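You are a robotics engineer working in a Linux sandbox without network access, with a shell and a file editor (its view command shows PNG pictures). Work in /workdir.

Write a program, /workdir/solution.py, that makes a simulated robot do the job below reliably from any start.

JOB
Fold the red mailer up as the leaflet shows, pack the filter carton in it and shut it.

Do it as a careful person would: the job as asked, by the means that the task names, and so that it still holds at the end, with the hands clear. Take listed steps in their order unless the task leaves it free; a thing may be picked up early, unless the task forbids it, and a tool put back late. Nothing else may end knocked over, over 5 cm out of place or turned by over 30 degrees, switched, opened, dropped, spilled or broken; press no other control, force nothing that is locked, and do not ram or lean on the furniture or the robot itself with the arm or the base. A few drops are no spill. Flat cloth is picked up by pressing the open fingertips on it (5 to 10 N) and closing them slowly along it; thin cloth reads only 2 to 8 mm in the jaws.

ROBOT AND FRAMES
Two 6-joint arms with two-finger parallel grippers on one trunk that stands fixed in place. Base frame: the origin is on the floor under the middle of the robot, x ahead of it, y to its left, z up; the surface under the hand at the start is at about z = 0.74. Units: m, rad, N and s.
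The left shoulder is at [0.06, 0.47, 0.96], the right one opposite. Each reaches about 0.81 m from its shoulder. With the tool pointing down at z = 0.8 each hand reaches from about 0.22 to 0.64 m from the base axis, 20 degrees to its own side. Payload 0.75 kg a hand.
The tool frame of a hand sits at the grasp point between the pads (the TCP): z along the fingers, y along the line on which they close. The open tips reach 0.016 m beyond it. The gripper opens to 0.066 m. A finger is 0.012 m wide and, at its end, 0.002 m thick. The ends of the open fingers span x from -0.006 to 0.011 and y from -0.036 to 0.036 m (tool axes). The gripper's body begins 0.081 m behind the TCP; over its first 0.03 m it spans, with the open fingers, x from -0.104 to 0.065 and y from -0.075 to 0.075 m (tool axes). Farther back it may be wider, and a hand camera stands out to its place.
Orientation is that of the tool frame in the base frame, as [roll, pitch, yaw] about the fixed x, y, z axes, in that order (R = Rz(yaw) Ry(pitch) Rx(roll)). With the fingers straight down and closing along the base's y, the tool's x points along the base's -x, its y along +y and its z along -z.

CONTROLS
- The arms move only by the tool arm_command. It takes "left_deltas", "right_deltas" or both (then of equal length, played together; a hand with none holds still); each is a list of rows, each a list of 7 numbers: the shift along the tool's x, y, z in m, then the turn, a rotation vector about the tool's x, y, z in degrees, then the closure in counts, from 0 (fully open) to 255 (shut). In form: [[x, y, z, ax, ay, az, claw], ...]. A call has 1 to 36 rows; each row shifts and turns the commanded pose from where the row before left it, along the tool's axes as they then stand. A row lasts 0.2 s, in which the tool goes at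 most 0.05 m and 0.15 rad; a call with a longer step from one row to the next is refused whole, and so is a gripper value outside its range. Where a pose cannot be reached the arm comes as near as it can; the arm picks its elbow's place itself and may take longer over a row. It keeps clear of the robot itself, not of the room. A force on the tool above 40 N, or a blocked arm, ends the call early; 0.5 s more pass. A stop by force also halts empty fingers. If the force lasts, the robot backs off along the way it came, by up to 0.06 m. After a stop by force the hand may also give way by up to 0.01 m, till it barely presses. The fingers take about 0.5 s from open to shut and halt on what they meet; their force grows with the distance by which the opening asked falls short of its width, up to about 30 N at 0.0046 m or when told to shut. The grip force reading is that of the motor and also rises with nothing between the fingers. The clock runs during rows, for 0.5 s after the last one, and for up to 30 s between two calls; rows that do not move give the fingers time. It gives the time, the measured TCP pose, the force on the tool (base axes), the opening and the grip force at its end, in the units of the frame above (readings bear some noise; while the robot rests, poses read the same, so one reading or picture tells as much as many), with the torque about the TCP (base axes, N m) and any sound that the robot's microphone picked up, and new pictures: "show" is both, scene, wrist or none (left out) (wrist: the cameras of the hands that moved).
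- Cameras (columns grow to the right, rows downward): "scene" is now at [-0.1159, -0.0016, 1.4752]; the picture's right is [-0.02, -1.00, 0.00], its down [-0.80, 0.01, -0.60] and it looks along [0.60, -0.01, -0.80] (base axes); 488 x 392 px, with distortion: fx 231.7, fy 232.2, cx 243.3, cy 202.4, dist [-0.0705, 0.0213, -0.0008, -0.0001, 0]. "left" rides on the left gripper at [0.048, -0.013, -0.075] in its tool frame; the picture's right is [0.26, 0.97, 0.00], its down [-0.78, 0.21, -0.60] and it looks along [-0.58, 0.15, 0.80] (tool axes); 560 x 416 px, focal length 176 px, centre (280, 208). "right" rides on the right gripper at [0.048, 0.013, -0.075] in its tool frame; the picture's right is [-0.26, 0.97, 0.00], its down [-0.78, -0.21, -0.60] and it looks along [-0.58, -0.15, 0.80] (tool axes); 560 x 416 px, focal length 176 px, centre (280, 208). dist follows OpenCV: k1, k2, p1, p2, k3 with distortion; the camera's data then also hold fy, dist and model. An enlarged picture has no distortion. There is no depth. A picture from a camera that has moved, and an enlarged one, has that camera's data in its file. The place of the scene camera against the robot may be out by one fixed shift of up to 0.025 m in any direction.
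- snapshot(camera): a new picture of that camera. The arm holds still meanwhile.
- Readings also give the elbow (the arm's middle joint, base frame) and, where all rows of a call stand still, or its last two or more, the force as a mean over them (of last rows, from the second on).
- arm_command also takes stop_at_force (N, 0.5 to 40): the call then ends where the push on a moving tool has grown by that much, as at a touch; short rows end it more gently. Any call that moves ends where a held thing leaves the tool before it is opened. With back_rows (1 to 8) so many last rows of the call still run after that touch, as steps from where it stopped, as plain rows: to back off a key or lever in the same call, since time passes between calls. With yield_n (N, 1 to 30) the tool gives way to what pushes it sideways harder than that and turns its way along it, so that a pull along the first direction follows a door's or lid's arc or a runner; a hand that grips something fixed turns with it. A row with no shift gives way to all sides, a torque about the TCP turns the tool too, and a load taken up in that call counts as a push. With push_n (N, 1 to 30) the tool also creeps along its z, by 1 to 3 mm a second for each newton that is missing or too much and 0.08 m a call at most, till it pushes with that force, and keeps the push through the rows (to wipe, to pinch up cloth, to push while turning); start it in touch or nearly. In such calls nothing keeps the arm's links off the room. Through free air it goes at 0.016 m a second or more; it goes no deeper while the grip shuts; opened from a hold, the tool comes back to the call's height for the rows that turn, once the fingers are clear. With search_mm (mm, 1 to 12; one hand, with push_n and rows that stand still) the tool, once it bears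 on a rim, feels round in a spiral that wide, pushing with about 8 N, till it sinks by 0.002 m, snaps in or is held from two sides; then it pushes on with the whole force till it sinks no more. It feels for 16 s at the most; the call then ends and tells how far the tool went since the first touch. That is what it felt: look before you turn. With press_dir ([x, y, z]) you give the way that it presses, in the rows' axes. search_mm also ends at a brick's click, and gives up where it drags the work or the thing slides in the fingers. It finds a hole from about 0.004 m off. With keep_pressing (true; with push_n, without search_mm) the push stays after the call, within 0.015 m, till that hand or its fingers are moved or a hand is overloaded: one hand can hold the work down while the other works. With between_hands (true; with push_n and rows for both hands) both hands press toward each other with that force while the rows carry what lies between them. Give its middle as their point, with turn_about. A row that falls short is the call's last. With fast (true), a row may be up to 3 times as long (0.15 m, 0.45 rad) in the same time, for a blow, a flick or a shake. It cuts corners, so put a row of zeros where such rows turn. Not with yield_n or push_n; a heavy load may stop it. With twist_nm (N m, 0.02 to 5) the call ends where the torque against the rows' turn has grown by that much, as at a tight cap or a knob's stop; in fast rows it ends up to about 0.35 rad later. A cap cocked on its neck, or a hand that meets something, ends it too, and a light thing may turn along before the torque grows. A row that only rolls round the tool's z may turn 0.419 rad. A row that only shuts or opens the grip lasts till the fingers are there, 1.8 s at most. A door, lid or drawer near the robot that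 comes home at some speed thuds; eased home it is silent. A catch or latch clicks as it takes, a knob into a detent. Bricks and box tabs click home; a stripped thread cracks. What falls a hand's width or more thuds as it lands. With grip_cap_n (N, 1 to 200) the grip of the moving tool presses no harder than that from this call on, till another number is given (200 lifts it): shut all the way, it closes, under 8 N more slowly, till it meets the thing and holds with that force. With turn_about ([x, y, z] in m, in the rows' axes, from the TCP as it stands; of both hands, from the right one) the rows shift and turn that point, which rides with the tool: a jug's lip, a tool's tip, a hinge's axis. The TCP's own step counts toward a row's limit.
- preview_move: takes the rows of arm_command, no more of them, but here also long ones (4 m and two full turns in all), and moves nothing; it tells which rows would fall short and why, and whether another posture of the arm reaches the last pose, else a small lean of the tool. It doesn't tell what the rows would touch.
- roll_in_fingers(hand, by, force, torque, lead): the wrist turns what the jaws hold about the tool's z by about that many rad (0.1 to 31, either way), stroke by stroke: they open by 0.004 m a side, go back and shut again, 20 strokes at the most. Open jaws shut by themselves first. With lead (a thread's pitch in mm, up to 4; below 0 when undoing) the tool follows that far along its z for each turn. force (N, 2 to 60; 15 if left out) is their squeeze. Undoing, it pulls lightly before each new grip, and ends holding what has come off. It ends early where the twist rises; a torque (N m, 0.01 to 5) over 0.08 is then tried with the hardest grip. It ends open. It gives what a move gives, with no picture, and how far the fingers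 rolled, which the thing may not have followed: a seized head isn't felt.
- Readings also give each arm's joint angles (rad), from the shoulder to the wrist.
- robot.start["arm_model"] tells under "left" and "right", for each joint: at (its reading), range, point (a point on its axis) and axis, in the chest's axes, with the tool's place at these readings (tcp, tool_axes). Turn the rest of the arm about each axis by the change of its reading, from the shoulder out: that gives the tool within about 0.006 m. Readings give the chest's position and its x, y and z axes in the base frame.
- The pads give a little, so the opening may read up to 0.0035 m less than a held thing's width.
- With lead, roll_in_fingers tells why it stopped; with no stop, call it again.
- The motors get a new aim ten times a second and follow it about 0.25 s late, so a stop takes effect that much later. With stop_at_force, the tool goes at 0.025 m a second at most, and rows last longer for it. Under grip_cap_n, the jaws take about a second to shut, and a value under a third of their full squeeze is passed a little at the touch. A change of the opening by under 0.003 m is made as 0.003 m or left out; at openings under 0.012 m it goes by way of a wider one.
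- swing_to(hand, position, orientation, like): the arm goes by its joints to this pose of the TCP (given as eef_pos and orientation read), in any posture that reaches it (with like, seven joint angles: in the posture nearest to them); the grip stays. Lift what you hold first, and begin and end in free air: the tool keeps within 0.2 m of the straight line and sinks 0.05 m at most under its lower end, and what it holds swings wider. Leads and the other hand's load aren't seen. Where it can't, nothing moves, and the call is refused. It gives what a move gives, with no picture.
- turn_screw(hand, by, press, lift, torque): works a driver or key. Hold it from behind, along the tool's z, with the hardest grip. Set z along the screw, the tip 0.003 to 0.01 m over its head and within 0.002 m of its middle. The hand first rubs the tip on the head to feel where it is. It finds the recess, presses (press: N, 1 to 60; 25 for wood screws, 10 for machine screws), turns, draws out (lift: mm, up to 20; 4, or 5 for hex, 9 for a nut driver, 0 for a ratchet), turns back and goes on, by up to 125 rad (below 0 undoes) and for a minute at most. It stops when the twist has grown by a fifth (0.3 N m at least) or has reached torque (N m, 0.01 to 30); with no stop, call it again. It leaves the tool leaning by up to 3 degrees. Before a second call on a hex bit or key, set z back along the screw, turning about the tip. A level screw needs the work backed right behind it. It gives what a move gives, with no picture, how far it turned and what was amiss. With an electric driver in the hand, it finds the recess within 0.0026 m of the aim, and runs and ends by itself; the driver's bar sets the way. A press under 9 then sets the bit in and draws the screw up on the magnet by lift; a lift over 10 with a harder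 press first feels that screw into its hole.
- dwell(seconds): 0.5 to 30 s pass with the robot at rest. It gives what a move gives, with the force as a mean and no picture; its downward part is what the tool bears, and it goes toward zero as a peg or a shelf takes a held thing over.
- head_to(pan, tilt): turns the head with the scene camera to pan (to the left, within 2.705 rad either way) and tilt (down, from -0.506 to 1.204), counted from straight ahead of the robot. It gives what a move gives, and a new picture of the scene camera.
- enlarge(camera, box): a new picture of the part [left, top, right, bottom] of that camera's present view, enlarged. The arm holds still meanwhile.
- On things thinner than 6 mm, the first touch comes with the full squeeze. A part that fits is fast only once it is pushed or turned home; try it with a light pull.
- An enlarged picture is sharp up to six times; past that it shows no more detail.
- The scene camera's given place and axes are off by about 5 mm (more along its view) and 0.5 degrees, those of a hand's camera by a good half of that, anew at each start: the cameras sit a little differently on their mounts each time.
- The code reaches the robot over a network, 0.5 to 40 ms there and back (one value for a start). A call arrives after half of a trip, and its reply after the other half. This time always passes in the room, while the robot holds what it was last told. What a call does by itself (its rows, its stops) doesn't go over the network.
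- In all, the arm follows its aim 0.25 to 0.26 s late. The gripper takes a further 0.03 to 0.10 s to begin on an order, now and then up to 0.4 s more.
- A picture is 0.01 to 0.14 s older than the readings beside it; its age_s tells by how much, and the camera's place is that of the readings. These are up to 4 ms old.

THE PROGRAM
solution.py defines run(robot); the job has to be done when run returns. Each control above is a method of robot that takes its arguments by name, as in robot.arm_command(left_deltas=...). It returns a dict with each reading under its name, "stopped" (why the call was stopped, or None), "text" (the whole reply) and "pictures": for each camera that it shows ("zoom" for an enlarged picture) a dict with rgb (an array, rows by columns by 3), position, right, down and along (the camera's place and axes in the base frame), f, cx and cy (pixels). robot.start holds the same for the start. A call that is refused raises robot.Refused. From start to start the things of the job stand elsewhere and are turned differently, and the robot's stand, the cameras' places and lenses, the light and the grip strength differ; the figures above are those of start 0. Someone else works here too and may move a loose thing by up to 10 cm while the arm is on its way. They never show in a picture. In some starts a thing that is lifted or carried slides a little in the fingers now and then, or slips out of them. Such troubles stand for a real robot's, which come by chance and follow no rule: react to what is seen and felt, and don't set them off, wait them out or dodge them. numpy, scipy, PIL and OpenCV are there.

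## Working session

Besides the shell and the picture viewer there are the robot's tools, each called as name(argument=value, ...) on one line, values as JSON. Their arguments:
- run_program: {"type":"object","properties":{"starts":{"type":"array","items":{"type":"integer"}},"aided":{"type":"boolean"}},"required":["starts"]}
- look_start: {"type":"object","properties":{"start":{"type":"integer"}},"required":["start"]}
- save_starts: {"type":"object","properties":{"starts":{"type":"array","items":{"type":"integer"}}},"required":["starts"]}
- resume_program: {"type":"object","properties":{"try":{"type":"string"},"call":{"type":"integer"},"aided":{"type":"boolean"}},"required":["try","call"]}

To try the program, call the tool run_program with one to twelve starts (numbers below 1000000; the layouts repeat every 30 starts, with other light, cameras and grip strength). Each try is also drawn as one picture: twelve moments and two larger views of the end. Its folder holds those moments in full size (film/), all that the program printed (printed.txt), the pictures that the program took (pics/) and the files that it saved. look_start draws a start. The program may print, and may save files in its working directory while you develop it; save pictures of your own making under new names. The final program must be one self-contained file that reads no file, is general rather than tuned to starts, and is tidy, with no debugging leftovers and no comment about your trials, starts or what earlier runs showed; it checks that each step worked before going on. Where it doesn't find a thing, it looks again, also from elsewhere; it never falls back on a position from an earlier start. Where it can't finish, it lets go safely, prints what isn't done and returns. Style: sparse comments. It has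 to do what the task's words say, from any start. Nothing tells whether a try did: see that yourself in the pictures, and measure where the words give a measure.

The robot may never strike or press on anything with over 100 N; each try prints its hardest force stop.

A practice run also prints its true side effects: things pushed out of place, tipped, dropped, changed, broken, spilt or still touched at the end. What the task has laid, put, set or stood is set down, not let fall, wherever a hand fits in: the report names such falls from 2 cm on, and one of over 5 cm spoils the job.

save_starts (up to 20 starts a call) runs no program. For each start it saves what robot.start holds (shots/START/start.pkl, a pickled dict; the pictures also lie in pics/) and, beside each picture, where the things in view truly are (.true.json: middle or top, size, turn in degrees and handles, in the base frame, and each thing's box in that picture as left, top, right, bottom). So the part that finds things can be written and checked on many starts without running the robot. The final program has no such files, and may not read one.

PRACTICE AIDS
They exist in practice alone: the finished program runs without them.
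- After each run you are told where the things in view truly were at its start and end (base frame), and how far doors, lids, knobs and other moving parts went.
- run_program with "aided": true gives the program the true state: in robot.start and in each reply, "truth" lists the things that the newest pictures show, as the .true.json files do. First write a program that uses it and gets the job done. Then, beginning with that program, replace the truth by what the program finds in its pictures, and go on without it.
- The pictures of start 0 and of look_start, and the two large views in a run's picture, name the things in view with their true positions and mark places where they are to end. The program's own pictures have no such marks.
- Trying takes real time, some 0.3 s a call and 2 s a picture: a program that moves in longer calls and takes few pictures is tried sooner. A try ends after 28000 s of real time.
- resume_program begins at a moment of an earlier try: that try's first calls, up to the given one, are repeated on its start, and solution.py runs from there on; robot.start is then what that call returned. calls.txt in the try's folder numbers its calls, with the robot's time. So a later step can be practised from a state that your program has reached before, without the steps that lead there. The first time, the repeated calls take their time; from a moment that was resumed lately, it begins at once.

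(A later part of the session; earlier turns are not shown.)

run_program(starts=[20,21,22,24,26,27,28,29,30,32,35,43])

```text
start 20: the program ran to its end; ended at 879 s after 361 calls; force stops 0; side effects: none; picture: runs/057_start20/film.png
truly, at the start (base frame, m): red mailer middle [0.345, 0.039, 0.741], turned -62.0 degrees; filter carton middle [0.338, -0.258, 0.754], turned 122.0 degrees; red mailer inside top [0.348, 0.041, 0.743], turned -62.0 degrees; red mailer right inner wall middle [0.426, -0.115, 0.741], turned to -0.0 degrees (shut 90.0, open 0.0); red mailer back wall middle [0.414, 0.076, 0.741], turned to -0.0 degrees (shut 90.0, open 0.0); red mailer left outer wall middle [0.292, 0.141, 0.741], turned to -0.0 degrees (shut 90.0, open 0.0); red mailer left back ear middle [0.363, 0.17, 0.741], turned to 0.0 degrees (shut 90.0, open 0.0); red mailer right wall top middle [0.412, -0.089, 0.741], turned to -0.0 degrees (shut 90.0, open 0.0); red mailer front wall middle [0.276, 0.003, 0.741], turned to 0.0 degrees (shut 90.0, open 0.0); red mailer left wall top middle [0.278, 0.168, 0.741], turned to -0.0 degrees (shut 90.0, open 0.0); red mailer left front ear middle [0.227, 0.099, 0.741], turned to -0.0 degrees (shut 90.0, open 0.0); red mailer left inner wall middle [0.264, 0.194, 0.741], turned to -0.0 degrees (shut 90.0, open 0.0); red mailer lid middle [0.482, 0.111, 0.741], turned to -0.0 degrees (shut 90.0, open 0.0); red mailer right outer wall middle [0.398, -0.062, 0.741], turned to -0.0 degrees (shut 90.0, open 0.0); red mailer right front ear middle [0.327, -0.091, 0.741], turned to -0.0 degrees (shut 90.0, open 0.0); red mailer left lid wing middle [0.438, 0.197, 0.741], turned to 0.0 degrees (shut 90.0,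 open 0.0)
truly, at the end (base frame, m): red mailer middle [0.395, 0.003, 0.741], turned -86.0 degrees; filter carton middle [0.402, 0.005, 0.757], turned -178.0 degrees; red mailer inside top [0.399, 0.003, 0.743], turned -86.0 degrees; red mailer left wall top middle [0.389, 0.088, 0.795], turned to 82.9 degrees (shut 90.0, open 0.0); red mailer left front ear middle [0.36, 0.085, 0.767], turned to 89.4 degrees (shut 90.0, open 0.0); red mailer right wall top middle [0.401, -0.083, 0.795], turned to 84.6 degrees (shut 90.0, open 0.0); red mailer left outer wall middle [0.389, 0.091, 0.768], turned to 89.5 degrees (shut 90.0, open 0.0); red mailer right front ear middle [0.371, -0.084, 0.767], turned to 89.4 degrees (shut 90.0, open 0.0); red mailer left inner wall middle [0.39, 0.084, 0.77], turned to 96.2 degrees (shut 90.0, open 0.0); red mailer left lid wing middle [0.391, 0.08, 0.773], turned to 88.8 degrees (shut 90.0, open 0.0); red mailer right outer wall middle [0.401, -0.086, 0.768], turned to 89.5 degrees (shut 90.0, open 0.0); red mailer left back ear middle [0.418, 0.089, 0.766], turned to 89.4 degrees (shut 90.0, open 0.0); red mailer right inner wall middle [0.401, -0.079, 0.769], turned to 94.6 degrees (shut 90.0, open 0.0); red mailer right lid wing middle [0.401, -0.074, 0.773], turned to 91.2 degrees (shut 90.0, open 0.0); hair towel middle [0.376, 0.526, 0.763], its own corners [[0.356, 0.517, 0.745], [0.482, 0.429, 0.748], [0.467, 0.61, 0.745], [0.265, 0.662, 0.745]], 33% lying open; red mailer right back ear middle [0.429, -0.08, 0.766], turned to 89.4 degrees (shut 90.0, open 0.0)
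truly, parts that move: red mailer right inner wall turns from 90 (shut) to 0 (open) degrees: -0 at the start, -0 to 108.3 on the way, 94.6 at the end; red mailer back wall turns from 90 (shut) to 0 (open) degrees: -0 at the start, -0 to 141.4 on the way, 91.2 at the end; red mailer left outer wall turns from 90 (shut) to 0 (open) degrees: -0 at the start, -0 to 90 on the way, 89.5 at the end; red mailer left back ear turns from 90 (shut) to 0 (open) degrees: 0 at the start, -11 to 145.9 on the way, 89.4 at the end; red mailer right wall top turns from 90 (shut) to 0 (open) degrees: -0 at the start, -0 to 98.6 on the way, 84.6 at the end; red mailer front wall turns from 90 (shut) to 0 (open) degrees: 0 at the start, 0 to 141 on the way, 89.3 at the end; red mailer left wall top turns from 90 (shut) to 0 (open) degrees: -0 at the start, -0.1 to 89.2 on the way, 82.9 at the end; red mailer left front ear turns from 90 (shut) to 0 (open) degrees: -0 at the start, -13.1 to 146.8 on the way, 89.4 at the end
The mailer is folded, packed and shut.

start 21: the program ran to its end; ended at 854 s after 337 calls; force stops 0; side effects: none; picture: runs/057_start21/film.png
truly, at the start (base frame, m): red mailer middle [0.325, -0.069, 0.741], turned -21.0 degrees; filter carton middle [0.437, -0.262, 0.754], turned 25.0 degrees; red mailer inside top [0.326, -0.065, 0.743], turned -21.0 degrees; red mailer right front ear middle [0.398, -0.179, 0.741], turned to -0.0 degrees (shut 90.0, open 0.0); red mailer left back ear middle [0.252, 0.041, 0.741], turned to 0.0 degrees (shut 90.0, open 0.0); red mailer back wall middle [0.352, 0.004, 0.741], turned to -0.0 degrees (shut 90.0, open 0.0); red mailer left lid wing middle [0.29, 0.11, 0.741], turned to 0.0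 degrees (shut 90.0, open 0.0); red mailer left outer wall middle [0.217, -0.028, 0.741], turned to -0.0 degrees (shut 90.0, open 0.0); red mailer front wall middle [0.297, -0.142, 0.741], turned to 0.0 degrees (shut 90.0, open 0.0); red mailer lid middle [0.38, 0.075, 0.741], turned to -0.0 degrees (shut 90.0, open 0.0); red mailer left wall top middle [0.189, -0.017, 0.741], turned to -0.0 degrees (shut 90.0, open 0.0); red mailer right wall top middle [0.46, -0.121, 0.741], turned to -0.0 degrees (shut 90.0, open 0.0); red mailer right outer wall middle [0.432, -0.11, 0.741], turned to -0.0 degrees (shut 90.0, open 0.0); red mailer right inner wall middle [0.487, -0.131, 0.741], turned to -0.0 degrees (shut 90.0, open 0.0); red mailer left inner wall middle [0.162, -0.007, 0.741], turned to -0.0 degrees (shut 90.0, open 0.0); red mailer tuck flap middle [0.405, 0.143, 0.741], turned to -0.0 degrees (shut 90.0, open 0.0)
truly, at the end (base frame, m): red mailer middle [0.393, 0.01, 0.741], turned -93.0 degrees; filter carton middle [0.401, 0.01, 0.757], turned -4.0 degrees; red mailer inside top [0.397, 0.01, 0.743], turned -93.0 degrees; red mailer left wall top middle [0.398, 0.096, 0.795], turned to 83.4 degrees (shut 90.0, open 0.0); red mailer left front ear middle [0.369, 0.097, 0.767], turned to 89.4 degrees (shut 90.0, open 0.0); red mailer right wall top middle [0.388, -0.075, 0.795], turned to 81.7 degrees (shut 90.0, open 0.0); red mailer left outer wall middle [0.398, 0.099, 0.768], turned to 89.5 degrees (shut 90.0, open 0.0); red mailer left inner wall middle [0.398, 0.092, 0.77], turned to 95.8 degrees (shut 90.0, open 0.0); red mailer left lid wing middle [0.398, 0.088, 0.773], turned to 89.0 degrees (shut 90.0, open 0.0); red mailer right front ear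 middle [0.358, -0.073, 0.767], turned to 89.4 degrees (shut 90.0, open 0.0); red mailer right outer wall middle [0.388, -0.078, 0.768], turned to 89.5 degrees (shut 90.0, open 0.0); hair towel middle [0.376, 0.526, 0.763], its own corners [[0.356, 0.517, 0.745], [0.482, 0.429, 0.748], [0.467, 0.61, 0.745], [0.265, 0.662, 0.745]], 33% lying open; red mailer right inner wall middle [0.388, -0.071, 0.77], turned to 97.4 degrees (shut 90.0, open 0.0); red mailer right lid wing middle [0.389, -0.067, 0.773], turned to 88.8 degrees (shut 90.0, open 0.0); red mailer right back ear middle [0.416, -0.076, 0.766], turned to 89.4 degrees (shut 90.0, open 0.0); red mailer front wall middle [0.341, 0.014, 0.768], turned to 89.3 degrees (shut 90.0, open 0.0)
truly, parts that move: red mailer right front ear turns from 90 (shut) to 0 (open) degrees: -0 at the start, -16 to 142.7 on the way, 89.4 at the end; red mailer left back ear turns from 90 (shut) to 0 (open) degrees: 0 at the start, -13.8 to 149 on the way, 89.4 at the end; red mailer back wall turns from 90 (shut) to 0 (open) degrees: -0 at the start, -0.1 to 142.7 on the way, 91.2 at the end; red mailer left lid wing turns from 90 (shut) to 0 (open) degrees: 0 at the start, 0 to 149.3 on the way, 89 at the end; red mailer left outer wall turns from 90 (shut) to 0 (open) degrees: -0 at the start, -0.1 to 90 on the way, 89.5 at the end; red mailer front wall turns from 90 (shut) to 0 (open) degrees: 0 at the start, 0 to 142.1 on the way, 89.3 at the end; red mailer lid turns from 90 (shut) to 0 (open) degrees: -0 at the start, -5.1 to 91.5 on the way, 91.5 at the end; red mailer left wall top turns from 90 (shut) to 0 (open) degrees: -0 at the start, -0 to 92.5 on the way, 83.4 at the end
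The mailer is folded, packed and shut.

start 22: the program ran to its end; ended at 587 s after 232 calls; force stops 1, the hardest at 40 N; side effects: none; picture: runs/057_start22/film.png
truly, at the start (base frame, m): red mailer middle [0.335, -0.034, 0.741], turned -96.0 degrees; filter carton middle [0.509, -0.244, 0.754], turned 13.0 degrees; red mailer inside top [0.339, -0.034, 0.743], turned -96.0 degrees; red mailer left outer wall middle [0.347, 0.08, 0.741], turned to -0.0 degrees (shut 90.0, open 0.0); red mailer left wall top middle [0.35, 0.11, 0.741], turned to -0.0 degrees (shut 90.0, open 0.0); red mailer left back ear middle [0.422, 0.065, 0.741], turned to 0.0 degrees (shut 90.0, open 0.0); red mailer left front ear middle [0.27, 0.081, 0.741], turned to -0.0 degrees (shut 90.0, open 0.0); red mailer back wall middle [0.413, -0.042, 0.741], turned to -0.0 degrees (shut 90.0, open 0.0); red mailer left inner wall middle [0.353, 0.139, 0.741], turned to -0.0 degrees (shut 90.0, open 0.0); red mailer front wall middle [0.258, -0.026, 0.741], turned to 0.0 degrees (shut 90.0, open 0.0); red mailer left lid wing middle [0.499, 0.046, 0.741], turned to 0.0 degrees (shut 90.0, open 0.0); red mailer lid middle [0.489, -0.05, 0.741], turned to -0.0 degrees (shut 90.0, open 0.0); red mailer right outer wall middle [0.323, -0.148, 0.741], turned to -0.0 degrees (shut 90.0, open 0.0); red mailer right back ear middle [0.4, -0.148, 0.741], turned to 0.0 degrees (shut 90.0, open 0.0); red mailer right front ear middle [0.248, -0.133, 0.741], turned to -0.0 degrees (shut 90.0, open 0.0); red mailer right inner wall middle [0.317, -0.207, 0.741], turned to -0.0 degrees (shut 90.0, open 0.0)
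truly, at the end (base frame, m): red mailer middle [0.321, -0.033, 0.741], turned -31.0 degrees; filter carton middle [0.502, -0.274, 0.754], turned 90.0 degrees; red mailer inside top [0.323, -0.029, 0.743], turned -31.0 degrees; red mailer left lid wing middle [0.286, 0.095, 0.808], turned to -1.3 degrees (shut 90.0, open 0.0); red mailer right front ear middle [0.383, -0.137, 0.766], turned to -0.6 degrees (shut 90.0, open 0.0); red mailer front wall middle [0.292, -0.081, 0.767], turned to 79.9 degrees (shut 90.0, open 0.0); red mailer tuck flap middle [0.356, 0.025, 0.875], turned to 18.6 degrees (shut 90.0, open 0.0); red mailer left back ear middle [0.269, 0.087, 0.75], turned to 0.5 degrees (shut 90.0, open 0.0); red mailer lid middle [0.368, 0.045, 0.807], turned to 84.6 degrees (shut 90.0, open 0.0); red mailer right outer wall middle [0.419, -0.093, 0.742], turned to 0.0 degrees (shut 90.0, open 0.0); red mailer right wall top middle [0.445, -0.108, 0.742], turned to 1.1 degrees (shut 90.0, open 0.0); hair towel middle [0.426, 0.526, 0.763], its own corners [[0.406, 0.517, 0.745], [0.532, 0.429, 0.748], [0.517, 0.61, 0.745], [0.315, 0.662, 0.745]], 33% lying open; red mailer right inner wall middle [0.469, -0.123, 0.742], turned to 0.0 degrees (shut 90.0, open 0.0); red mailer left front ear middle [0.2, -0.025, 0.766], turned to 0.2 degrees (shut 90.0, open 0.0); red mailer left inner wall middle [0.173, 0.058, 0.742], turned to -0.0 degrees (shut 90.0, open 0.0); red mailer left wall top middle [0.197, 0.043, 0.742], turned to -0.0 degrees (shut 90.0, open 0.0)
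truly, parts that move: red mailer left outer wall turns from 90 (shut) to 0 (open) degrees: -0 at the start, -0.3 to 0.5 on the way, 0 at the end; red mailer left wall top turns from 90 (shut) to 0 (open) degrees: -0 at the start, -0 to -0 on the way, -0 at the end; red mailer left back ear turns from 90 (shut) to 0 (open) degrees: 0 at the start, 0 to 0.6 on the way, 0.5 at the end; red mailer left front ear turns from 90 (shut) to 0 (open) degrees: -0 at the start, -12.2 to 0.6 on the way, 0.2 at the end; red mailer back wall turns from 90 (shut) to 0 (open) degrees: -0 at the start, -0.1 to 42.2 on the way, 18.2 at the end; red mailer left inner wall turns from 90 (shut) to 0 (open) degrees: -0 at the start, -0 to -0 on the way, -0 at the end; red mailer front wall turns from 90 (shut) to 0 (open) degrees: 0 at the start, 0 to 140.5 on the way, 79.9 at the end; red mailer left lid wing turns from 90 (shut) to 0 (open) degrees: 0 at the start, -4.1 to 0.6 on the way, -1.3 at the end
Broke off trying to get under the lid: stopped in row 11 (left hand): the force on the tool passed its limit at 40 N (the readings are from after the stop); the commanded pose is now the measured one
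Gave up: the robot did not manage to fold the back wall up. Not done: fold the back wall up, fold the ears in, set the walls upright, lock the side walls, pack the carton, fold the lid's flaps in, shut the lid.

start 24: the program ran to its end; ended at 898 s after 379 calls; force stops 0; side effects: none; picture: runs/057_start24/film.png
truly, at the start (base frame, m): red mailer middle [0.358, 0.003, 0.741], turned -129.0 degrees; filter carton middle [0.398, -0.262, 0.754], turned -91.0 degrees; red mailer inside top [0.362, 0.001, 0.743], turned -129.0 degrees; red mailer front wall middle [0.298, 0.052, 0.741], turned to 0.0 degrees (shut 90.0, open 0.0); red mailer left front ear middle [0.365, 0.135, 0.741], turned to -0.0 degrees (shut 90.0, open 0.0); red mailer left outer wall middle [0.43, 0.093, 0.741], turned to -0.0 degrees (shut 90.0, open 0.0); red mailer left wall top middle [0.449, 0.117, 0.741], turned to -0.0 degrees (shut 90.0, open 0.0); red mailer back wall middle [0.42, -0.045, 0.741], turned to -0.0 degrees (shut 90.0, open 0.0); red mailer left back ear middle [0.485, 0.04, 0.741], turned to 0.0 degrees (shut 90.0, open 0.0); red mailer left inner wall middle [0.467, 0.139, 0.741], turned to -0.0 degrees (shut 90.0, open 0.0); red mailer right front ear middle [0.232, -0.033, 0.741], turned to -0.0 degrees (shut 90.0, open 0.0); red mailer right back ear middle [0.352, -0.128, 0.741], turned to 0.0 degrees (shut 90.0, open 0.0); red mailer right outer wall middle [0.287, -0.086, 0.741], turned to -0.0 degrees (shut 90.0, open 0.0); red mailer right inner wall middle [0.25, -0.133, 0.741], turned to 0.0 degrees (shut 90.0, open 0.0); red mailer right wall top middle [0.268, -0.11, 0.741], turned to -0.0 degrees (shut 90.0, open 0.0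); red mailer right lid wing middle [0.42, -0.168, 0.741], turned to 0.0 degrees (shut 90.0, open 0.0)
truly, at the end (base frame, m): red mailer middle [0.397, 0.01, 0.741], turned -94.0 degrees; red mailer inside top [0.401, 0.01, 0.743], turned -94.0 degrees; red mailer left wall top middle [0.403, 0.095, 0.795], turned to 83.6 degrees (shut 90.0, open 0.0); red mailer right wall top middle [0.39, -0.075, 0.795], turned to 83.3 degrees (shut 90.0, open 0.0); red mailer left front ear middle [0.374, 0.097, 0.767], turned to 89.4 degrees (shut 90.0, open 0.0); red mailer right front ear middle [0.361, -0.073, 0.767], turned to 89.4 degrees (shut 90.0, open 0.0); red mailer left outer wall middle [0.403, 0.098, 0.768], turned to 89.5 degrees (shut 90.0, open 0.0); red mailer right outer wall middle [0.39, -0.078, 0.768], turned to 89.5 degrees (shut 90.0, open 0.0); red mailer left inner wall middle [0.403, 0.091, 0.77], turned to 95.6 degrees (shut 90.0, open 0.0); red mailer left lid wing middle [0.403, 0.087, 0.773], turned to 90.5 degrees (shut 90.0, open 0.0); red mailer right inner wall middle [0.39, -0.071, 0.77], turned to 95.8 degrees (shut 90.0, open 0.0); red mailer right lid wing middle [0.391, -0.067, 0.773], turned to 88.8 degrees (shut 90.0, open 0.0); red mailer right back ear middle [0.419, -0.077, 0.766], turned to 89.4 degrees (shut 90.0, open 0.0); red mailer left back ear middle [0.432, 0.093, 0.766], turned to 89.4 degrees (shut 90.0, open 0.0); hair towel middle [0.426, 0.526, 0.763], its own corners [[0.406, 0.517, 0.745], [0.532, 0.429, 0.748], [0.517, 0.61, 0.745], [0.315, 0.662, 0.745]], 33% lying open; red mailer front wall middle [0.345, 0.014, 0.768], turned to 89.3 degrees (shut 90.0, open 0.0)
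truly, parts that move: red mailer front wall turns from 90 (shut) to 0 (open) degrees: 0 at the start, 0 to 140.7 on the way, 89.3 at the end; red mailer left front ear turns from 90 (shut) to 0 (open) degrees: -0 at the start, -12.6 to 146.9 on the way, 89.4 at the end; red mailer left outer wall turns from 90 (shut) to 0 (open) degrees: -0 at the start, -0 to 90.4 on the way, 89.5 at the end; red mailer left wall top turns from 90 (shut) to 0 (open) degrees: -0 at the start, -0.1 to 91.5 on the way, 83.6 at the end; red mailer back wall turns from 90 (shut) to 0 (open) degrees: -0 at the start, -0.1 to 141.8 on the way, 91.2 at the end; red mailer left back ear turns from 90 (shut) to 0 (open) degrees: 0 at the start, -11.7 to 146.2 on the way, 89.4 at the end; red mailer left inner wall turns from 90 (shut) to 0 (open) degrees: -0 at the start, -0.1 to 107.4 on the way, 95.6 at the end; red mailer right front ear turns from 90 (shut) to 0 (open) degrees: -0 at the start, -12.6 to 143.3 on the way, 89.4 at the end
The mailer is folded, packed and shut.

start 26: the program ran to its end; ended at 881 s after 355 calls; force stops 0; side effects: none; picture: runs/057_start26/film.png
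truly, at the start (base frame, m): red mailer middle [0.325, -0.025, 0.741], turned -65.0 degrees; filter carton middle [0.275, -0.254, 0.754], turned 85.0 degrees; red mailer inside top [0.329, -0.024, 0.743], turned -65.0 degrees; red mailer left back ear middle [0.35, 0.104, 0.741], turned to 0.0 degrees (shut 90.0, open 0.0); red mailer back wall middle [0.396, 0.008, 0.741], turned to -0.0 degrees (shut 90.0, open 0.0); red mailer left outer wall middle [0.277, 0.079, 0.741], turned to -0.0 degrees (shut 90.0, open 0.0); red mailer right inner wall middle [0.399, -0.183, 0.741], turned to -0.0 degrees (shut 90.0, open 0.0); red mailer left wall top middle [0.264, 0.106, 0.741], turned to -0.0 degrees (shut 90.0, open 0.0); red mailer left lid wing middle [0.425, 0.127, 0.741], turned to 0.0 degrees (shut 90.0, open 0.0); red mailer lid middle [0.465, 0.04, 0.741], turned to -0.0 degrees (shut 90.0, open 0.0); red mailer left inner wall middle [0.252, 0.132, 0.741], turned to -0.0 degrees (shut 90.0, open 0.0); red mailer right wall top middle [0.387, -0.157, 0.741], turned to -0.0 degrees (shut 90.0, open 0.0); red mailer front wall middle [0.255, -0.058, 0.741], turned to 0.0 degrees (shut 90.0, open 0.0); red mailer right outer wall middle [0.374, -0.13, 0.741], turned to -0.0 degrees (shut 90.0, open 0.0); red mailer right back ear middle [0.44, -0.09, 0.741], turned to 0.0 degrees (shut 90.0, open 0.0); red mailer right front ear middle [0.301, -0.155, 0.741], turned to -0.0 degrees (shut 90.0, open 0.0)
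truly, at the end (base frame, m): red mailer middle [0.384, 0.021, 0.741], turned -93.0 degrees; filter carton middle [0.394, 0.022, 0.757], turned -2.0 degrees; red mailer inside top [0.388, 0.021, 0.743], turned -93.0 degrees; red mailer left wall top middle [0.388, 0.106, 0.795], turned to 85.2 degrees (shut 90.0, open 0.0); hair towel middle [0.326, 0.526, 0.763], its own corners [[0.306, 0.517, 0.745], [0.432, 0.429, 0.748], [0.417, 0.61, 0.745], [0.215, 0.662, 0.745]], 33% lying open; red mailer left front ear middle [0.359, 0.108, 0.767], turned to 89.4 degrees (shut 90.0, open 0.0); red mailer right wall top middle [0.381, -0.064, 0.795], turned to 82.1 degrees (shut 90.0, open 0.0); red mailer left outer wall middle [0.388, 0.11, 0.768], turned to 89.5 degrees (shut 90.0, open 0.0); red mailer right front ear middle [0.351, -0.062, 0.767], turned to 89.4 degrees (shut 90.0, open 0.0); red mailer left inner wall middle [0.388, 0.103, 0.769], turned to 94.0 degrees (shut 90.0, open 0.0); red mailer left lid wing middle [0.389, 0.098, 0.773], turned to 89.9 degrees (shut 90.0, open 0.0); red mailer right outer wall middle [0.38, -0.067, 0.768], turned to 89.5 degrees (shut 90.0, open 0.0); red mailer right inner wall middle [0.381, -0.06, 0.77], turned to 97.0 degrees (shut 90.0, open 0.0); red mailer right lid wing middle [0.382, -0.056, 0.773], turned to 88.8 degrees (shut 90.0, open 0.0); red mailer left back ear middle [0.417, 0.105, 0.766], turned to 89.4 degrees (shut 90.0, open 0.0); red mailer right back ear middle [0.409, -0.065, 0.766], turned to 89.4 degrees (shut 90.0, open 0.0)
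truly, parts that move: red mailer left back ear turns from 90 (shut) to 0 (open) degrees: 0 at the start, -12.8 to 147.5 on the way, 89.4 at the end; red mailer back wall turns from 90 (shut) to 0 (open) degrees: -0 at the start, -0.1 to 142.3 on the way, 91.2 at the end; red mailer left outer wall turns from 90 (shut) to 0 (open) degrees: -0 at the start, -0 to 90.3 on the way, 89.5 at the end; red mailer right inner wall turns from 90 (shut) to 0 (open) degrees: -0 at the start, -0 to 107 on the way, 97 at the end; red mailer left wall top turns from 90 (shut) to 0 (open) degrees: -0 at the start, -0.1 to 92.1 on the way, 85.2 at the end; red mailer left lid wing turns from 90 (shut) to 0 (open) degrees: 0 at the start, 0 to 150.8 on the way, 89.9 at the end; red mailer lid turns from 90 (shut) to 0 (open) degrees: -0 at the start, -5.1 to 91.5 on the way, 91.5 at the end; red mailer left inner wall turns from 90 (shut) to 0 (open) degrees: -0 at the start, -0 to 109 on the way, 94 at the end
The mailer is folded, packed and shut.

start 27: the program ran to its end; ended at 880 s after 363 calls; force stops 0; side effects: none; picture: runs/057_start27/film.png
truly, at the start (base frame, m): red mailer middle [0.283, -0.037, 0.741], turned -95.0 degrees; filter carton middle [0.522, -0.243, 0.754], turned 6.0 degrees; red mailer inside top [0.287, -0.037, 0.743], turned -95.0 degrees; red mailer left outer wall middle [0.294, 0.078, 0.741], turned to -0.0 degrees (shut 90.0, open 0.0); red mailer left wall top middle [0.297, 0.108, 0.741], turned to -0.0 degrees (shut 90.0, open 0.0); red mailer left back ear middle [0.369, 0.063, 0.741], turned to 0.0 degrees (shut 90.0, open 0.0); red mailer left front ear middle [0.217, 0.077, 0.741], turned to -0.0 degrees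 (shut 90.0, open 0.0); red mailer back wall middle [0.361, -0.044, 0.741], turned to -0.0 degrees (shut 90.0, open 0.0); red mailer front wall middle [0.206, -0.03, 0.741], turned to 0.0 degrees (shut 90.0, open 0.0); red mailer left inner wall middle [0.299, 0.136, 0.741], turned to -0.0 degrees (shut 90.0, open 0.0); red mailer left lid wing middle [0.447, 0.045, 0.741], turned to 0.0 degrees (shut 90.0, open 0.0); red mailer lid middle [0.437, -0.051, 0.741], turned to -0.0 degrees (shut 90.0, open 0.0); red mailer right outer wall middle [0.273, -0.151, 0.741], turned to -0.0 degrees (shut 90.0, open 0.0); red mailer right lid wing middle [0.429, -0.146, 0.741], turned to 0.0 degrees (shut 90.0, open 0.0); red mailer right back ear middle [0.35, -0.15, 0.741], turned to 0.0 degrees (shut 90.0, open 0.0); red mailer right front ear middle [0.198, -0.137, 0.741], turned to -0.0 degrees (shut 90.0, open 0.0)
truly, at the end (base frame, m): red mailer middle [0.388, -0.002, 0.741], turned -95.0 degrees; filter carton middle [0.396, -0.001, 0.757], turned -4.0 degrees; red mailer inside top [0.392, -0.002, 0.743], turned -95.0 degrees; hair towel middle [0.376, 0.476, 0.763], its own corners [[0.356, 0.467, 0.745], [0.482, 0.379, 0.748], [0.467, 0.56, 0.745], [0.265, 0.612, 0.745]], 33% lying open; red mailer left wall top middle [0.395, 0.083, 0.795], turned to 82.4 degrees (shut 90.0, open 0.0); red mailer left front ear middle [0.366, 0.085, 0.767], turned to 89.4 degrees (shut 90.0, open 0.0); red mailer right wall top middle [0.381, -0.087, 0.795], turned to 81.6 degrees (shut 90.0, open 0.0); red mailer left outer wall middle [0.396, 0.086, 0.768], turned to 89.5 degrees (shut 90.0, open 0.0); red mailer left inner wall middle [0.395, 0.079, 0.77], turned to 96.7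 degrees (shut 90.0, open 0.0); red mailer right front ear middle [0.352, -0.084, 0.767], turned to 89.4 degrees (shut 90.0, open 0.0); red mailer left lid wing middle [0.395, 0.075, 0.773], turned to 89.4 degrees (shut 90.0, open 0.0); red mailer right outer wall middle [0.381, -0.09, 0.768], turned to 89.5 degrees (shut 90.0, open 0.0); red mailer right inner wall middle [0.382, -0.083, 0.77], turned to 97.5 degrees (shut 90.0, open 0.0); red mailer right lid wing middle [0.383, -0.079, 0.773], turned to 89.0 degrees (shut 90.0, open 0.0); red mailer left back ear middle [0.424, 0.08, 0.766], turned to 89.4 degrees (shut 90.0, open 0.0); red mailer right back ear middle [0.41, -0.089, 0.766], turned to 89.4 degrees (shut 90.0, open 0.0)
truly, parts that move: red mailer left outer wall turns from 90 (shut) to 0 (open) degrees: -0 at the start, -0 to 90.4 on the way, 89.5 at the end; red mailer left wall top turns from 90 (shut) to 0 (open) degrees: -0 at the start, -0 to 92.9 on the way, 82.4 at the end; red mailer left back ear turns from 90 (shut) to 0 (open) degrees: 0 at the start, -14.7 to 147.3 on the way, 89.4 at the end; red mailer left front ear turns from 90 (shut) to 0 (open) degrees: -0 at the start, -14.9 to 148.8 on the way, 89.4 at the end; red mailer back wall turns from 90 (shut) to 0 (open) degrees: -0 at the start, -0 to 143.2 on the way, 91.2 at the end; red mailer front wall turns from 90 (shut) to 0 (open) degrees: 0 at the start, 0 to 141.9 on the way, 89.3 at the end; red mailer left inner wall turns from 90 (shut) to 0 (open) degrees: -0 at the start, -0 to 109.2 on the way, 96.7 at the end; red mailer left lid wing turns from 90 (shut) to 0 (open) degrees: 0 at the start, 0 to 150.1 on the way, 89.4 at the end
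The mailer is folded, packed and shut.

start 28: the program ran to its end; ended at 86 s after 37 calls; force stops 0; side effects: none; picture: runs/057_start28/film.png
truly, at the start (base frame, m): red mailer middle [0.363, 0.016, 0.741], turned -129.0 degrees; filter carton middle [0.54, -0.277, 0.754], turned -123.0 degrees; red mailer inside top [0.366, 0.013, 0.743], turned -129.0 degrees; red mailer front wall middle [0.303, 0.065, 0.741], turned to 0.0 degrees (shut 90.0, open 0.0); red mailer left front ear middle [0.372, 0.147, 0.741], turned to -0.0 degrees (shut 90.0, open 0.0); red mailer left outer wall middle [0.436, 0.105, 0.741], turned to -0.0 degrees (shut 90.0, open 0.0); red mailer left wall top middle [0.455, 0.128, 0.741], turned to -0.0 degrees (shut 90.0, open 0.0); red mailer left inner wall middle [0.473, 0.15, 0.741], turned to -0.0 degrees (shut 90.0, open 0.0); red mailer right front ear middle [0.235, -0.018, 0.741], turned to -0.0 degrees (shut 90.0, open 0.0); red mailer back wall middle [0.423, -0.034, 0.741], turned to -0.0 degrees (shut 90.0, open 0.0); red mailer left back ear middle [0.49, 0.05, 0.741], turned to 0.0 degrees (shut 90.0, open 0.0); red mailer right outer wall middle [0.29, -0.073, 0.741], turned to -0.0 degrees (shut 90.0, open 0.0); red mailer right wall top middle [0.271, -0.096, 0.741], turned to -0.0 degrees (shut 90.0, open 0.0); red mailer right back ear middle [0.354, -0.116, 0.741], turned to 0.0 degrees (shut 90.0, open 0.0); red mailer right inner wall middle [0.252, -0.118, 0.741], turned to 0.0 degrees (shut 90.0, open 0.0); red mailer right lid wing middle [0.421, -0.157, 0.741], turned to 0.0 degrees (shut 90.0, open 0.0)
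truly, at the end (base frame, m): red mailer middle [0.363, 0.016, 0.741], turned -129.0 degrees; filter carton middle [0.54, -0.277, 0.754], turned -123.0 degrees; red mailer inside top [0.366, 0.013, 0.743], turned -129.0 degrees; red mailer left front ear middle [0.372, 0.147, 0.741], turned to -0.0 degrees (shut 90.0, open 0.0); red mailer right inner wall middle [0.252, -0.118, 0.741], turned to 0.0 degrees (shut 90.0, open 0.0); red mailer right lid wing middle [0.421, -0.157, 0.741], turned to 0.0 degrees (shut 90.0, open 0.0); red mailer right back ear middle [0.354, -0.116, 0.741], turned to 0.0 degrees (shut 90.0, open 0.0); red mailer right wall top middle [0.271, -0.096, 0.741], turned to -0.0 degrees (shut 90.0, open 0.0); red mailer front wall middle [0.303, 0.065, 0.741], turned to 0.0 degrees (shut 90.0, open 0.0); red mailer right outer wall middle [0.29, -0.073, 0.741], turned to -0.0 degrees (shut 90.0, open 0.0); red mailer left inner wall middle [0.473, 0.15, 0.741], turned to -0.0 degrees (shut 90.0, open 0.0); red mailer left wall top middle [0.455, 0.128, 0.741], turned to -0.0 degrees (shut 90.0, open 0.0); red mailer left outer wall middle [0.436, 0.105, 0.741], turned to -0.0 degrees (shut 90.0, open 0.0); hair towel middle [0.426, 0.526, 0.763], its own corners [[0.406, 0.517, 0.745], [0.532, 0.429, 0.748], [0.517, 0.61, 0.745], [0.315, 0.662, 0.745]], 33% lying open; red mailer right front ear middle [0.235, -0.018, 0.741], turned to -0.0 degrees (shut 90.0, open 0.0); red mailer lid middle [0.482, -0.082, 0.741], turned to -0.0 degrees (shut 90.0, open 0.0)
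truly, parts that move: red mailer front wall turns from 90 (shut) to 0 (open) degrees: 0 at the start, 0 to 0 on the way, 0 at the end; red mailer left front ear turns from 90 (shut) to 0 (open) degrees: -0 at the start, -0 to -0 on the way, -0 at the end; red mailer left outer wall turns from 90 (shut) to 0 (open) degrees: -0 at the start, -0 to -0 on the way, -0 at the end; red mailer left wall top turns from 90 (shut) to 0 (open) degrees: -0 at the start, -0 to -0 on the way, -0 at the end; red mailer left inner wall turns from 90 (shut) to 0 (open) degrees: -0 at the start, -0 to -0 on the way, -0 at the end; red mailer right front ear turns from 90 (shut) to 0 (open) degrees: -0 at the start, -0 to -0 on the way, -0 at the end; red mailer back wall turns from 90 (shut) to 0 (open) degrees: -0 at the start, -0 to -0 on the way, -0 at the end; red mailer left back ear turns from 90 (shut) to 0 (open) degrees: 0 at the start, 0 to 0 on the way, 0 at the end
Gave up: the carton was not found. Not done: make room, fold the front wall up, fold the back wall up, fold the ears in, set the walls upright, lock the side walls, pack the carton, fold the lid's flaps in, shut the lid.

start 29: the program ran to its end; ended at 887 s after 356 calls; force stops 0; side effects: none; picture: runs/057_start29/film.png
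truly, at the start (base frame, m): red mailer middle [0.345, 0.012, 0.741], turned -97.0 degrees; filter carton middle [0.407, -0.276, 0.754], turned -113.0 degrees; red mailer inside top [0.349, 0.012, 0.743], turned -97.0 degrees; red mailer right inner wall middle [0.325, -0.16, 0.741], turned to -0.0 degrees (shut 90.0, open 0.0); red mailer right wall top middle [0.329, -0.132, 0.741], turned to -0.0 degrees (shut 90.0, open 0.0); red mailer left front ear middle [0.282, 0.128, 0.741], turned to -0.0 degrees (shut 90.0, open 0.0); red mailer front wall middle [0.268, 0.021, 0.741], turned to 0.0 degrees (shut 90.0, open 0.0); red mailer left outer wall middle [0.359, 0.127, 0.741], turned to -0.0 degrees (shut 90.0, open 0.0); red mailer right outer wall middle [0.332, -0.102, 0.741], turned to -0.0 degrees (shut 90.0, open 0.0); red mailer left wall top middle [0.362, 0.156, 0.741], turned to -0.0 degrees (shut 90.0, open 0.0); red mailer right back ear middle [0.409, -0.103, 0.741], turned to 0.0 degrees (shut 90.0, open 0.0); red mailer left inner wall middle [0.365, 0.185, 0.741], turned to -0.0 degrees (shut 90.0, open 0.0); red mailer right front ear middle [0.257, -0.085, 0.741], turned to -0.0 degrees (shut 90.0, open 0.0); red mailer left back ear middle [0.434, 0.11, 0.741], turned to 0.0 degrees (shut 90.0, open 0.0); red mailer back wall middle [0.423, 0.003, 0.741], turned to -0.0 degrees (shut 90.0, open 0.0); red mailer right lid wing middle [0.488, -0.101, 0.741], turned to 0.0 degrees (shut 90.0, open 0.0)
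truly, at the end (base frame, m): red mailer middle [0.409, 0.015, 0.741], turned -89.0 degrees; filter carton middle [0.416, 0.015, 0.757], turned -177.0 degrees; red mailer inside top [0.413, 0.015, 0.743], turned -89.0 degrees; hair towel middle [0.426, 0.426, 0.763], its own corners [[0.406, 0.417, 0.745], [0.532, 0.329, 0.748], [0.517, 0.51, 0.745], [0.315, 0.562, 0.745]], 33% lying open; red mailer left wall top middle [0.406, 0.1, 0.795], turned to 83.4 degrees (shut 90.0, open 0.0); red mailer left front ear middle [0.377, 0.1, 0.767], turned to 89.4 degrees (shut 90.0, open 0.0); red mailer right wall top middle [0.411, -0.07, 0.795], turned to 85.1 degrees (shut 90.0, open 0.0); red mailer left outer wall middle [0.406, 0.104, 0.768], turned to 89.5 degrees (shut 90.0, open 0.0); red mailer left inner wall middle [0.407, 0.097, 0.77], turned to 95.8 degrees (shut 90.0, open 0.0); red mailer left lid wing middle [0.407, 0.092, 0.773], turned to 89.2 degrees (shut 90.0, open 0.0); red mailer right front ear middle [0.381, -0.071, 0.767], turned to 89.4 degrees (shut 90.0, open 0.0); red mailer right outer wall middle [0.411, -0.073, 0.768], turned to 89.5 degrees (shut 90.0, open 0.0); red mailer left back ear middle [0.435, 0.101, 0.766], turned to 89.4 degrees (shut 90.0, open 0.0); red mailer right inner wall middle [0.411, -0.066, 0.769], turned to 94.1 degrees (shut 90.0, open 0.0); red mailer right lid wing middle [0.411, -0.062, 0.773], turned to 89.6 degrees (shut 90.0, open 0.0); red mailer right back ear middle [0.439, -0.069, 0.766], turned to 89.4 degrees (shut 90.0, open 0.0)
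truly, parts that move: red mailer right inner wall turns from 90 (shut) to 0 (open) degrees: -0 at the start, -0 to 108.7 on the way, 94.1 at the end; red mailer right wall top turns from 90 (shut) to 0 (open) degrees: -0 at the start, -0 to 98.7 on the way, 85.1 at the end; red mailer left front ear turns from 90 (shut) to 0 (open) degrees: -0 at the start, -13.9 to 147.9 on the way, 89.4 at the end; red mailer front wall turns from 90 (shut) to 0 (open) degrees: 0 at the start, 0 to 141.3 on the way, 89.3 at the end; red mailer left outer wall turns from 90 (shut) to 0 (open) degrees: -0 at the start, -0 to 90.4 on the way, 89.5 at the end; red mailer right outer wall turns from 90 (shut) to 0 (open) degrees: -0 at the start, -0.1 to 90 on the way, 89.5 at the end; red mailer left wall top turns from 90 (shut) to 0 (open) degrees: -0 at the start, -0 to 91.1 on the way, 83.4 at the end; red mailer right back ear turns from 90 (shut) to 0 (open) degrees: 0 at the start, -11.6 to 141.4 on the way, 89.4 at the end
The mailer is folded, packed and shut.

start 30: the program ran to its end; ended at 894 s after 361 calls; force stops 0; side effects: none; picture: runs/057_start30/film.png
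truly, at the start (base frame, m): red mailer middle [0.32, -0.027, 0.741], turned -107.0 degrees; filter carton middle [0.502, -0.26, 0.754], turned -161.0 degrees; red mailer inside top [0.323, -0.028, 0.743], turned -107.0 degrees; red mailer left outer wall middle [0.353, 0.083, 0.741], turned to -0.0 degrees (shut 90.0, open 0.0); red mailer left wall top middle [0.362, 0.112, 0.741], turned to -0.0 degrees (shut 90.0, open 0.0); red mailer left back ear middle [0.424, 0.053, 0.741], turned to 0.0 degrees (shut 90.0, open 0.0); red mailer left inner wall middle [0.37, 0.139, 0.741], turned to -0.0 degrees (shut 90.0, open 0.0); red mailer left front ear middle [0.278, 0.098, 0.741], turned to -0.0 degrees (shut 90.0, open 0.0); red mailer back wall middle [0.394, -0.05, 0.741], turned to -0.0 degrees (shut 90.0, open 0.0); red mailer front wall middle [0.245, -0.004, 0.741], turned to 0.0 degrees (shut 90.0, open 0.0); red mailer left lid wing middle [0.496, 0.02, 0.741], turned to 0.0 degrees (shut 90.0, open 0.0); red mailer lid middle [0.467, -0.072, 0.741], turned to -0.0 degrees (shut 90.0, open 0.0); red mailer right outer wall middle [0.286, -0.137, 0.741], turned to -0.0 degrees (shut 90.0, open 0.0); red mailer right back ear middle [0.361, -0.152, 0.741], turned to 0.0 degrees (shut 90.0, open 0.0); red mailer right front ear middle [0.215, -0.107, 0.741], turned to -0.0 degrees (shut 90.0, open 0.0); red mailer right lid wing middle [0.44, -0.164, 0.741], turned to 0.0 degrees (shut 90.0, open 0.0)
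truly, at the end (base frame, m): red mailer middle [0.389, 0.017, 0.741], turned -91.0 degrees; filter carton middle [0.397, 0.014, 0.757], turned 179.0 degrees; red mailer inside top [0.393, 0.017, 0.743], turned -91.0 degrees; hair towel middle [0.376, 0.476, 0.763], its own corners [[0.356, 0.467, 0.745], [0.482, 0.379, 0.748], [0.467, 0.56, 0.745], [0.265, 0.612, 0.745]], 33% lying open; red mailer left wall top middle [0.391, 0.102, 0.795], turned to 83.2 degrees (shut 90.0, open 0.0); red mailer left front ear middle [0.361, 0.103, 0.767], turned to 89.4 degrees (shut 90.0, open 0.0); red mailer right wall top middle [0.387, -0.068, 0.795], turned to 82.7 degrees (shut 90.0, open 0.0); red mailer left outer wall middle [0.391, 0.106, 0.768], turned to 89.5 degrees (shut 90.0, open 0.0); red mailer right front ear middle [0.357, -0.067, 0.767], turned to 89.4 degrees (shut 90.0, open 0.0); red mailer left inner wall middle [0.391, 0.099, 0.77], turned to 95.9 degrees (shut 90.0, open 0.0); red mailer left lid wing middle [0.391, 0.095, 0.773], turned to 89.0 degrees (shut 90.0, open 0.0); red mailer right outer wall middle [0.387, -0.071, 0.768], turned to 89.5 degrees (shut 90.0, open 0.0); red mailer right inner wall middle [0.387, -0.064, 0.77], turned to 96.4 degrees (shut 90.0, open 0.0); red mailer right lid wing middle [0.388, -0.06, 0.773], turned to 88.8 degrees (shut 90.0, open 0.0); red mailer left back ear middle [0.419, 0.102, 0.766], turned to 89.4 degrees (shut 90.0, open 0.0); red mailer right back ear middle [0.416, -0.069, 0.766], turned to 89.4 degrees (shut 90.0, open 0.0)
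truly, parts that move: red mailer left outer wall turns from 90 (shut) to 0 (open) degrees: -0 at the start, -0.1 to 90.4 on the way, 89.5 at the end; red mailer left wall top turns from 90 (shut) to 0 (open) degrees: -0 at the start, -0.1 to 92.2 on the way, 83.2 at the end; red mailer left back ear turns from 90 (shut) to 0 (open) degrees: 0 at the start, -13.4 to 149.6 on the way, 89.4 at the end; red mailer left inner wall turns from 90 (shut) to 0 (open) degrees: -0 at the start, -0.1 to 108.1 on the way, 95.9 at the end; red mailer left front ear turns from 90 (shut) to 0 (open) degrees: -0 at the start, -18.2 to 147.9 on the way, 89.4 at the end; red mailer back wall turns from 90 (shut) to 0 (open) degrees: -0 at the start, -0.1 to 142.5 on the way, 91.2 at the end; red mailer front wall turns from 90 (shut) to 0 (open) degrees: 0 at the start, 0 to 142.8 on the way, 89.3 at the end; red mailer left lid wing turns from 90 (shut) to 0 (open) degrees: 0 at the start, 0 to 149.4 on the way, 89 at the end
The mailer is folded, packed and shut.

start 32: the program ran to its end; ended at 891 s after 358 calls; force stops 0; side effects: none; picture: runs/057_start32/film.png
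truly, at the start (base frame, m): red mailer middle [0.416, -0.071, 0.741], turned -38.0 degrees; filter carton middle [0.428, -0.268, 0.754], turned 60.0 degrees; red mailer inside top [0.419, -0.068, 0.743], turned -38.0 degrees; red mailer left outer wall middle [0.325, -0.001, 0.741], turned to -0.0 degrees (shut 90.0, open 0.0); red mailer left back ear middle [0.378, 0.055, 0.741], turned to 0.0 degrees (shut 90.0, open 0.0); red mailer left wall top middle [0.302, 0.017, 0.741], turned to -0.0 degrees (shut 90.0, open 0.0); red mailer left inner wall middle [0.279, 0.035, 0.741], turned to -0.0 degrees (shut 90.0, open 0.0); red mailer left front ear middle [0.285, -0.066, 0.741], turned to -0.0 degrees (shut 90.0, open 0.0); red mailer back wall middle [0.464, -0.009, 0.741], turned to -0.0 degrees (shut 90.0, open 0.0); red mailer left lid wing middle [0.435, 0.11, 0.741], turned to 0.0 degrees (shut 90.0, open 0.0); red mailer front wall middle [0.369, -0.133, 0.741], turned to 0.0 degrees (shut 90.0, open 0.0); red mailer lid middle [0.511, 0.051, 0.741], turned to -0.0 degrees (shut 90.0, open 0.0); red mailer right front ear middle [0.454, -0.197, 0.741], turned to -0.0 degrees (shut 90.0, open 0.0); red mailer right back ear middle [0.548, -0.076, 0.741], turned to 0.0 degrees (shut 90.0, open 0.0); red mailer tuck flap middle [0.555, 0.108, 0.741], turned to -0.0 degrees (shut 90.0, open 0.0); red mailer right outer wall middle [0.507, -0.142, 0.741], turned to -0.0 degrees (shut 90.0, open 0.0)
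truly, at the end (base frame, m): red mailer middle [0.41, 0.011, 0.741], turned -95.0 degrees; filter carton middle [0.417, 0.012, 0.757], turned -5.0 degrees; red mailer inside top [0.414, 0.011, 0.743], turned -95.0 degrees; hair towel middle [0.426, 0.476, 0.763], its own corners [[0.406, 0.467, 0.745], [0.532, 0.379, 0.748], [0.517, 0.56, 0.745], [0.315, 0.612, 0.745]], 33% lying open; red mailer left wall top middle [0.417, 0.096, 0.795], turned to 81.8 degrees (shut 90.0, open 0.0); red mailer right wall top middle [0.403, -0.074, 0.795], turned to 86.3 degrees (shut 90.0, open 0.0); red mailer left front ear middle [0.388, 0.098, 0.767], turned to 89.4 degrees (shut 90.0, open 0.0); red mailer right front ear middle [0.374, -0.071, 0.767], turned to 89.4 degrees (shut 90.0, open 0.0); red mailer right outer wall middle [0.403, -0.077, 0.768], turned to 89.5 degrees (shut 90.0, open 0.0); red mailer left outer wall middle [0.417, 0.099, 0.768], turned to 89.5 degrees (shut 90.0, open 0.0); red mailer left inner wall middle [0.417, 0.092, 0.77], turned to 97.4 degrees (shut 90.0, open 0.0); red mailer right inner wall middle [0.404, -0.07, 0.769], turned to 92.9 degrees (shut 90.0, open 0.0); red mailer left lid wing middle [0.417, 0.088, 0.773], turned to 89.4 degrees (shut 90.0, open 0.0); red mailer right lid wing middle [0.405, -0.065, 0.773], turned to 92.5 degrees (shut 90.0, open 0.0); red mailer right back ear middle [0.432, -0.076, 0.766], turned to 89.4 degrees (shut 90.0, open 0.0); red mailer front wall middle [0.359, 0.015, 0.768], turned to 89.3 degrees (shut 90.0, open 0.0)
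truly, parts that move: red mailer left outer wall turns from 90 (shut) to 0 (open) degrees: -0 at the start, -0 to 90.1 on the way, 89.5 at the end; red mailer left back ear turns from 90 (shut) to 0 (open) degrees: 0 at the start, -8.9 to 151.2 on the way, 89.5 at the end; red mailer left wall top turns from 90 (shut) to 0 (open) degrees: -0 at the start, -0.1 to 82.8 on the way, 81.8 at the end; red mailer left inner wall turns from 90 (shut) to 0 (open) degrees: -0 at the start, -0.1 to 109.7 on the way, 97.4 at the end; red mailer left front ear turns from 90 (shut) to 0 (open) degrees: -0 at the start, -15.7 to 144.9 on the way, 89.4 at the end; red mailer back wall turns from 90 (shut) to 0 (open) degrees: -0 at the start, -0.1 to 140.4 on the way, 91.2 at the end; red mailer left lid wing turns from 90 (shut) to 0 (open) degrees: 0 at the start, 0 to 150.1 on the way, 89.4 at the end; red mailer front wall turns from 90 (shut) to 0 (open) degrees: 0 at the start, 0 to 142 on the way, 89.3 at the end
The mailer is folded, packed and shut.

start 35: the program ran to its end; ended at 749 s after 333 calls; force stops 0; side effects: none; picture: runs/057_start35/film.png
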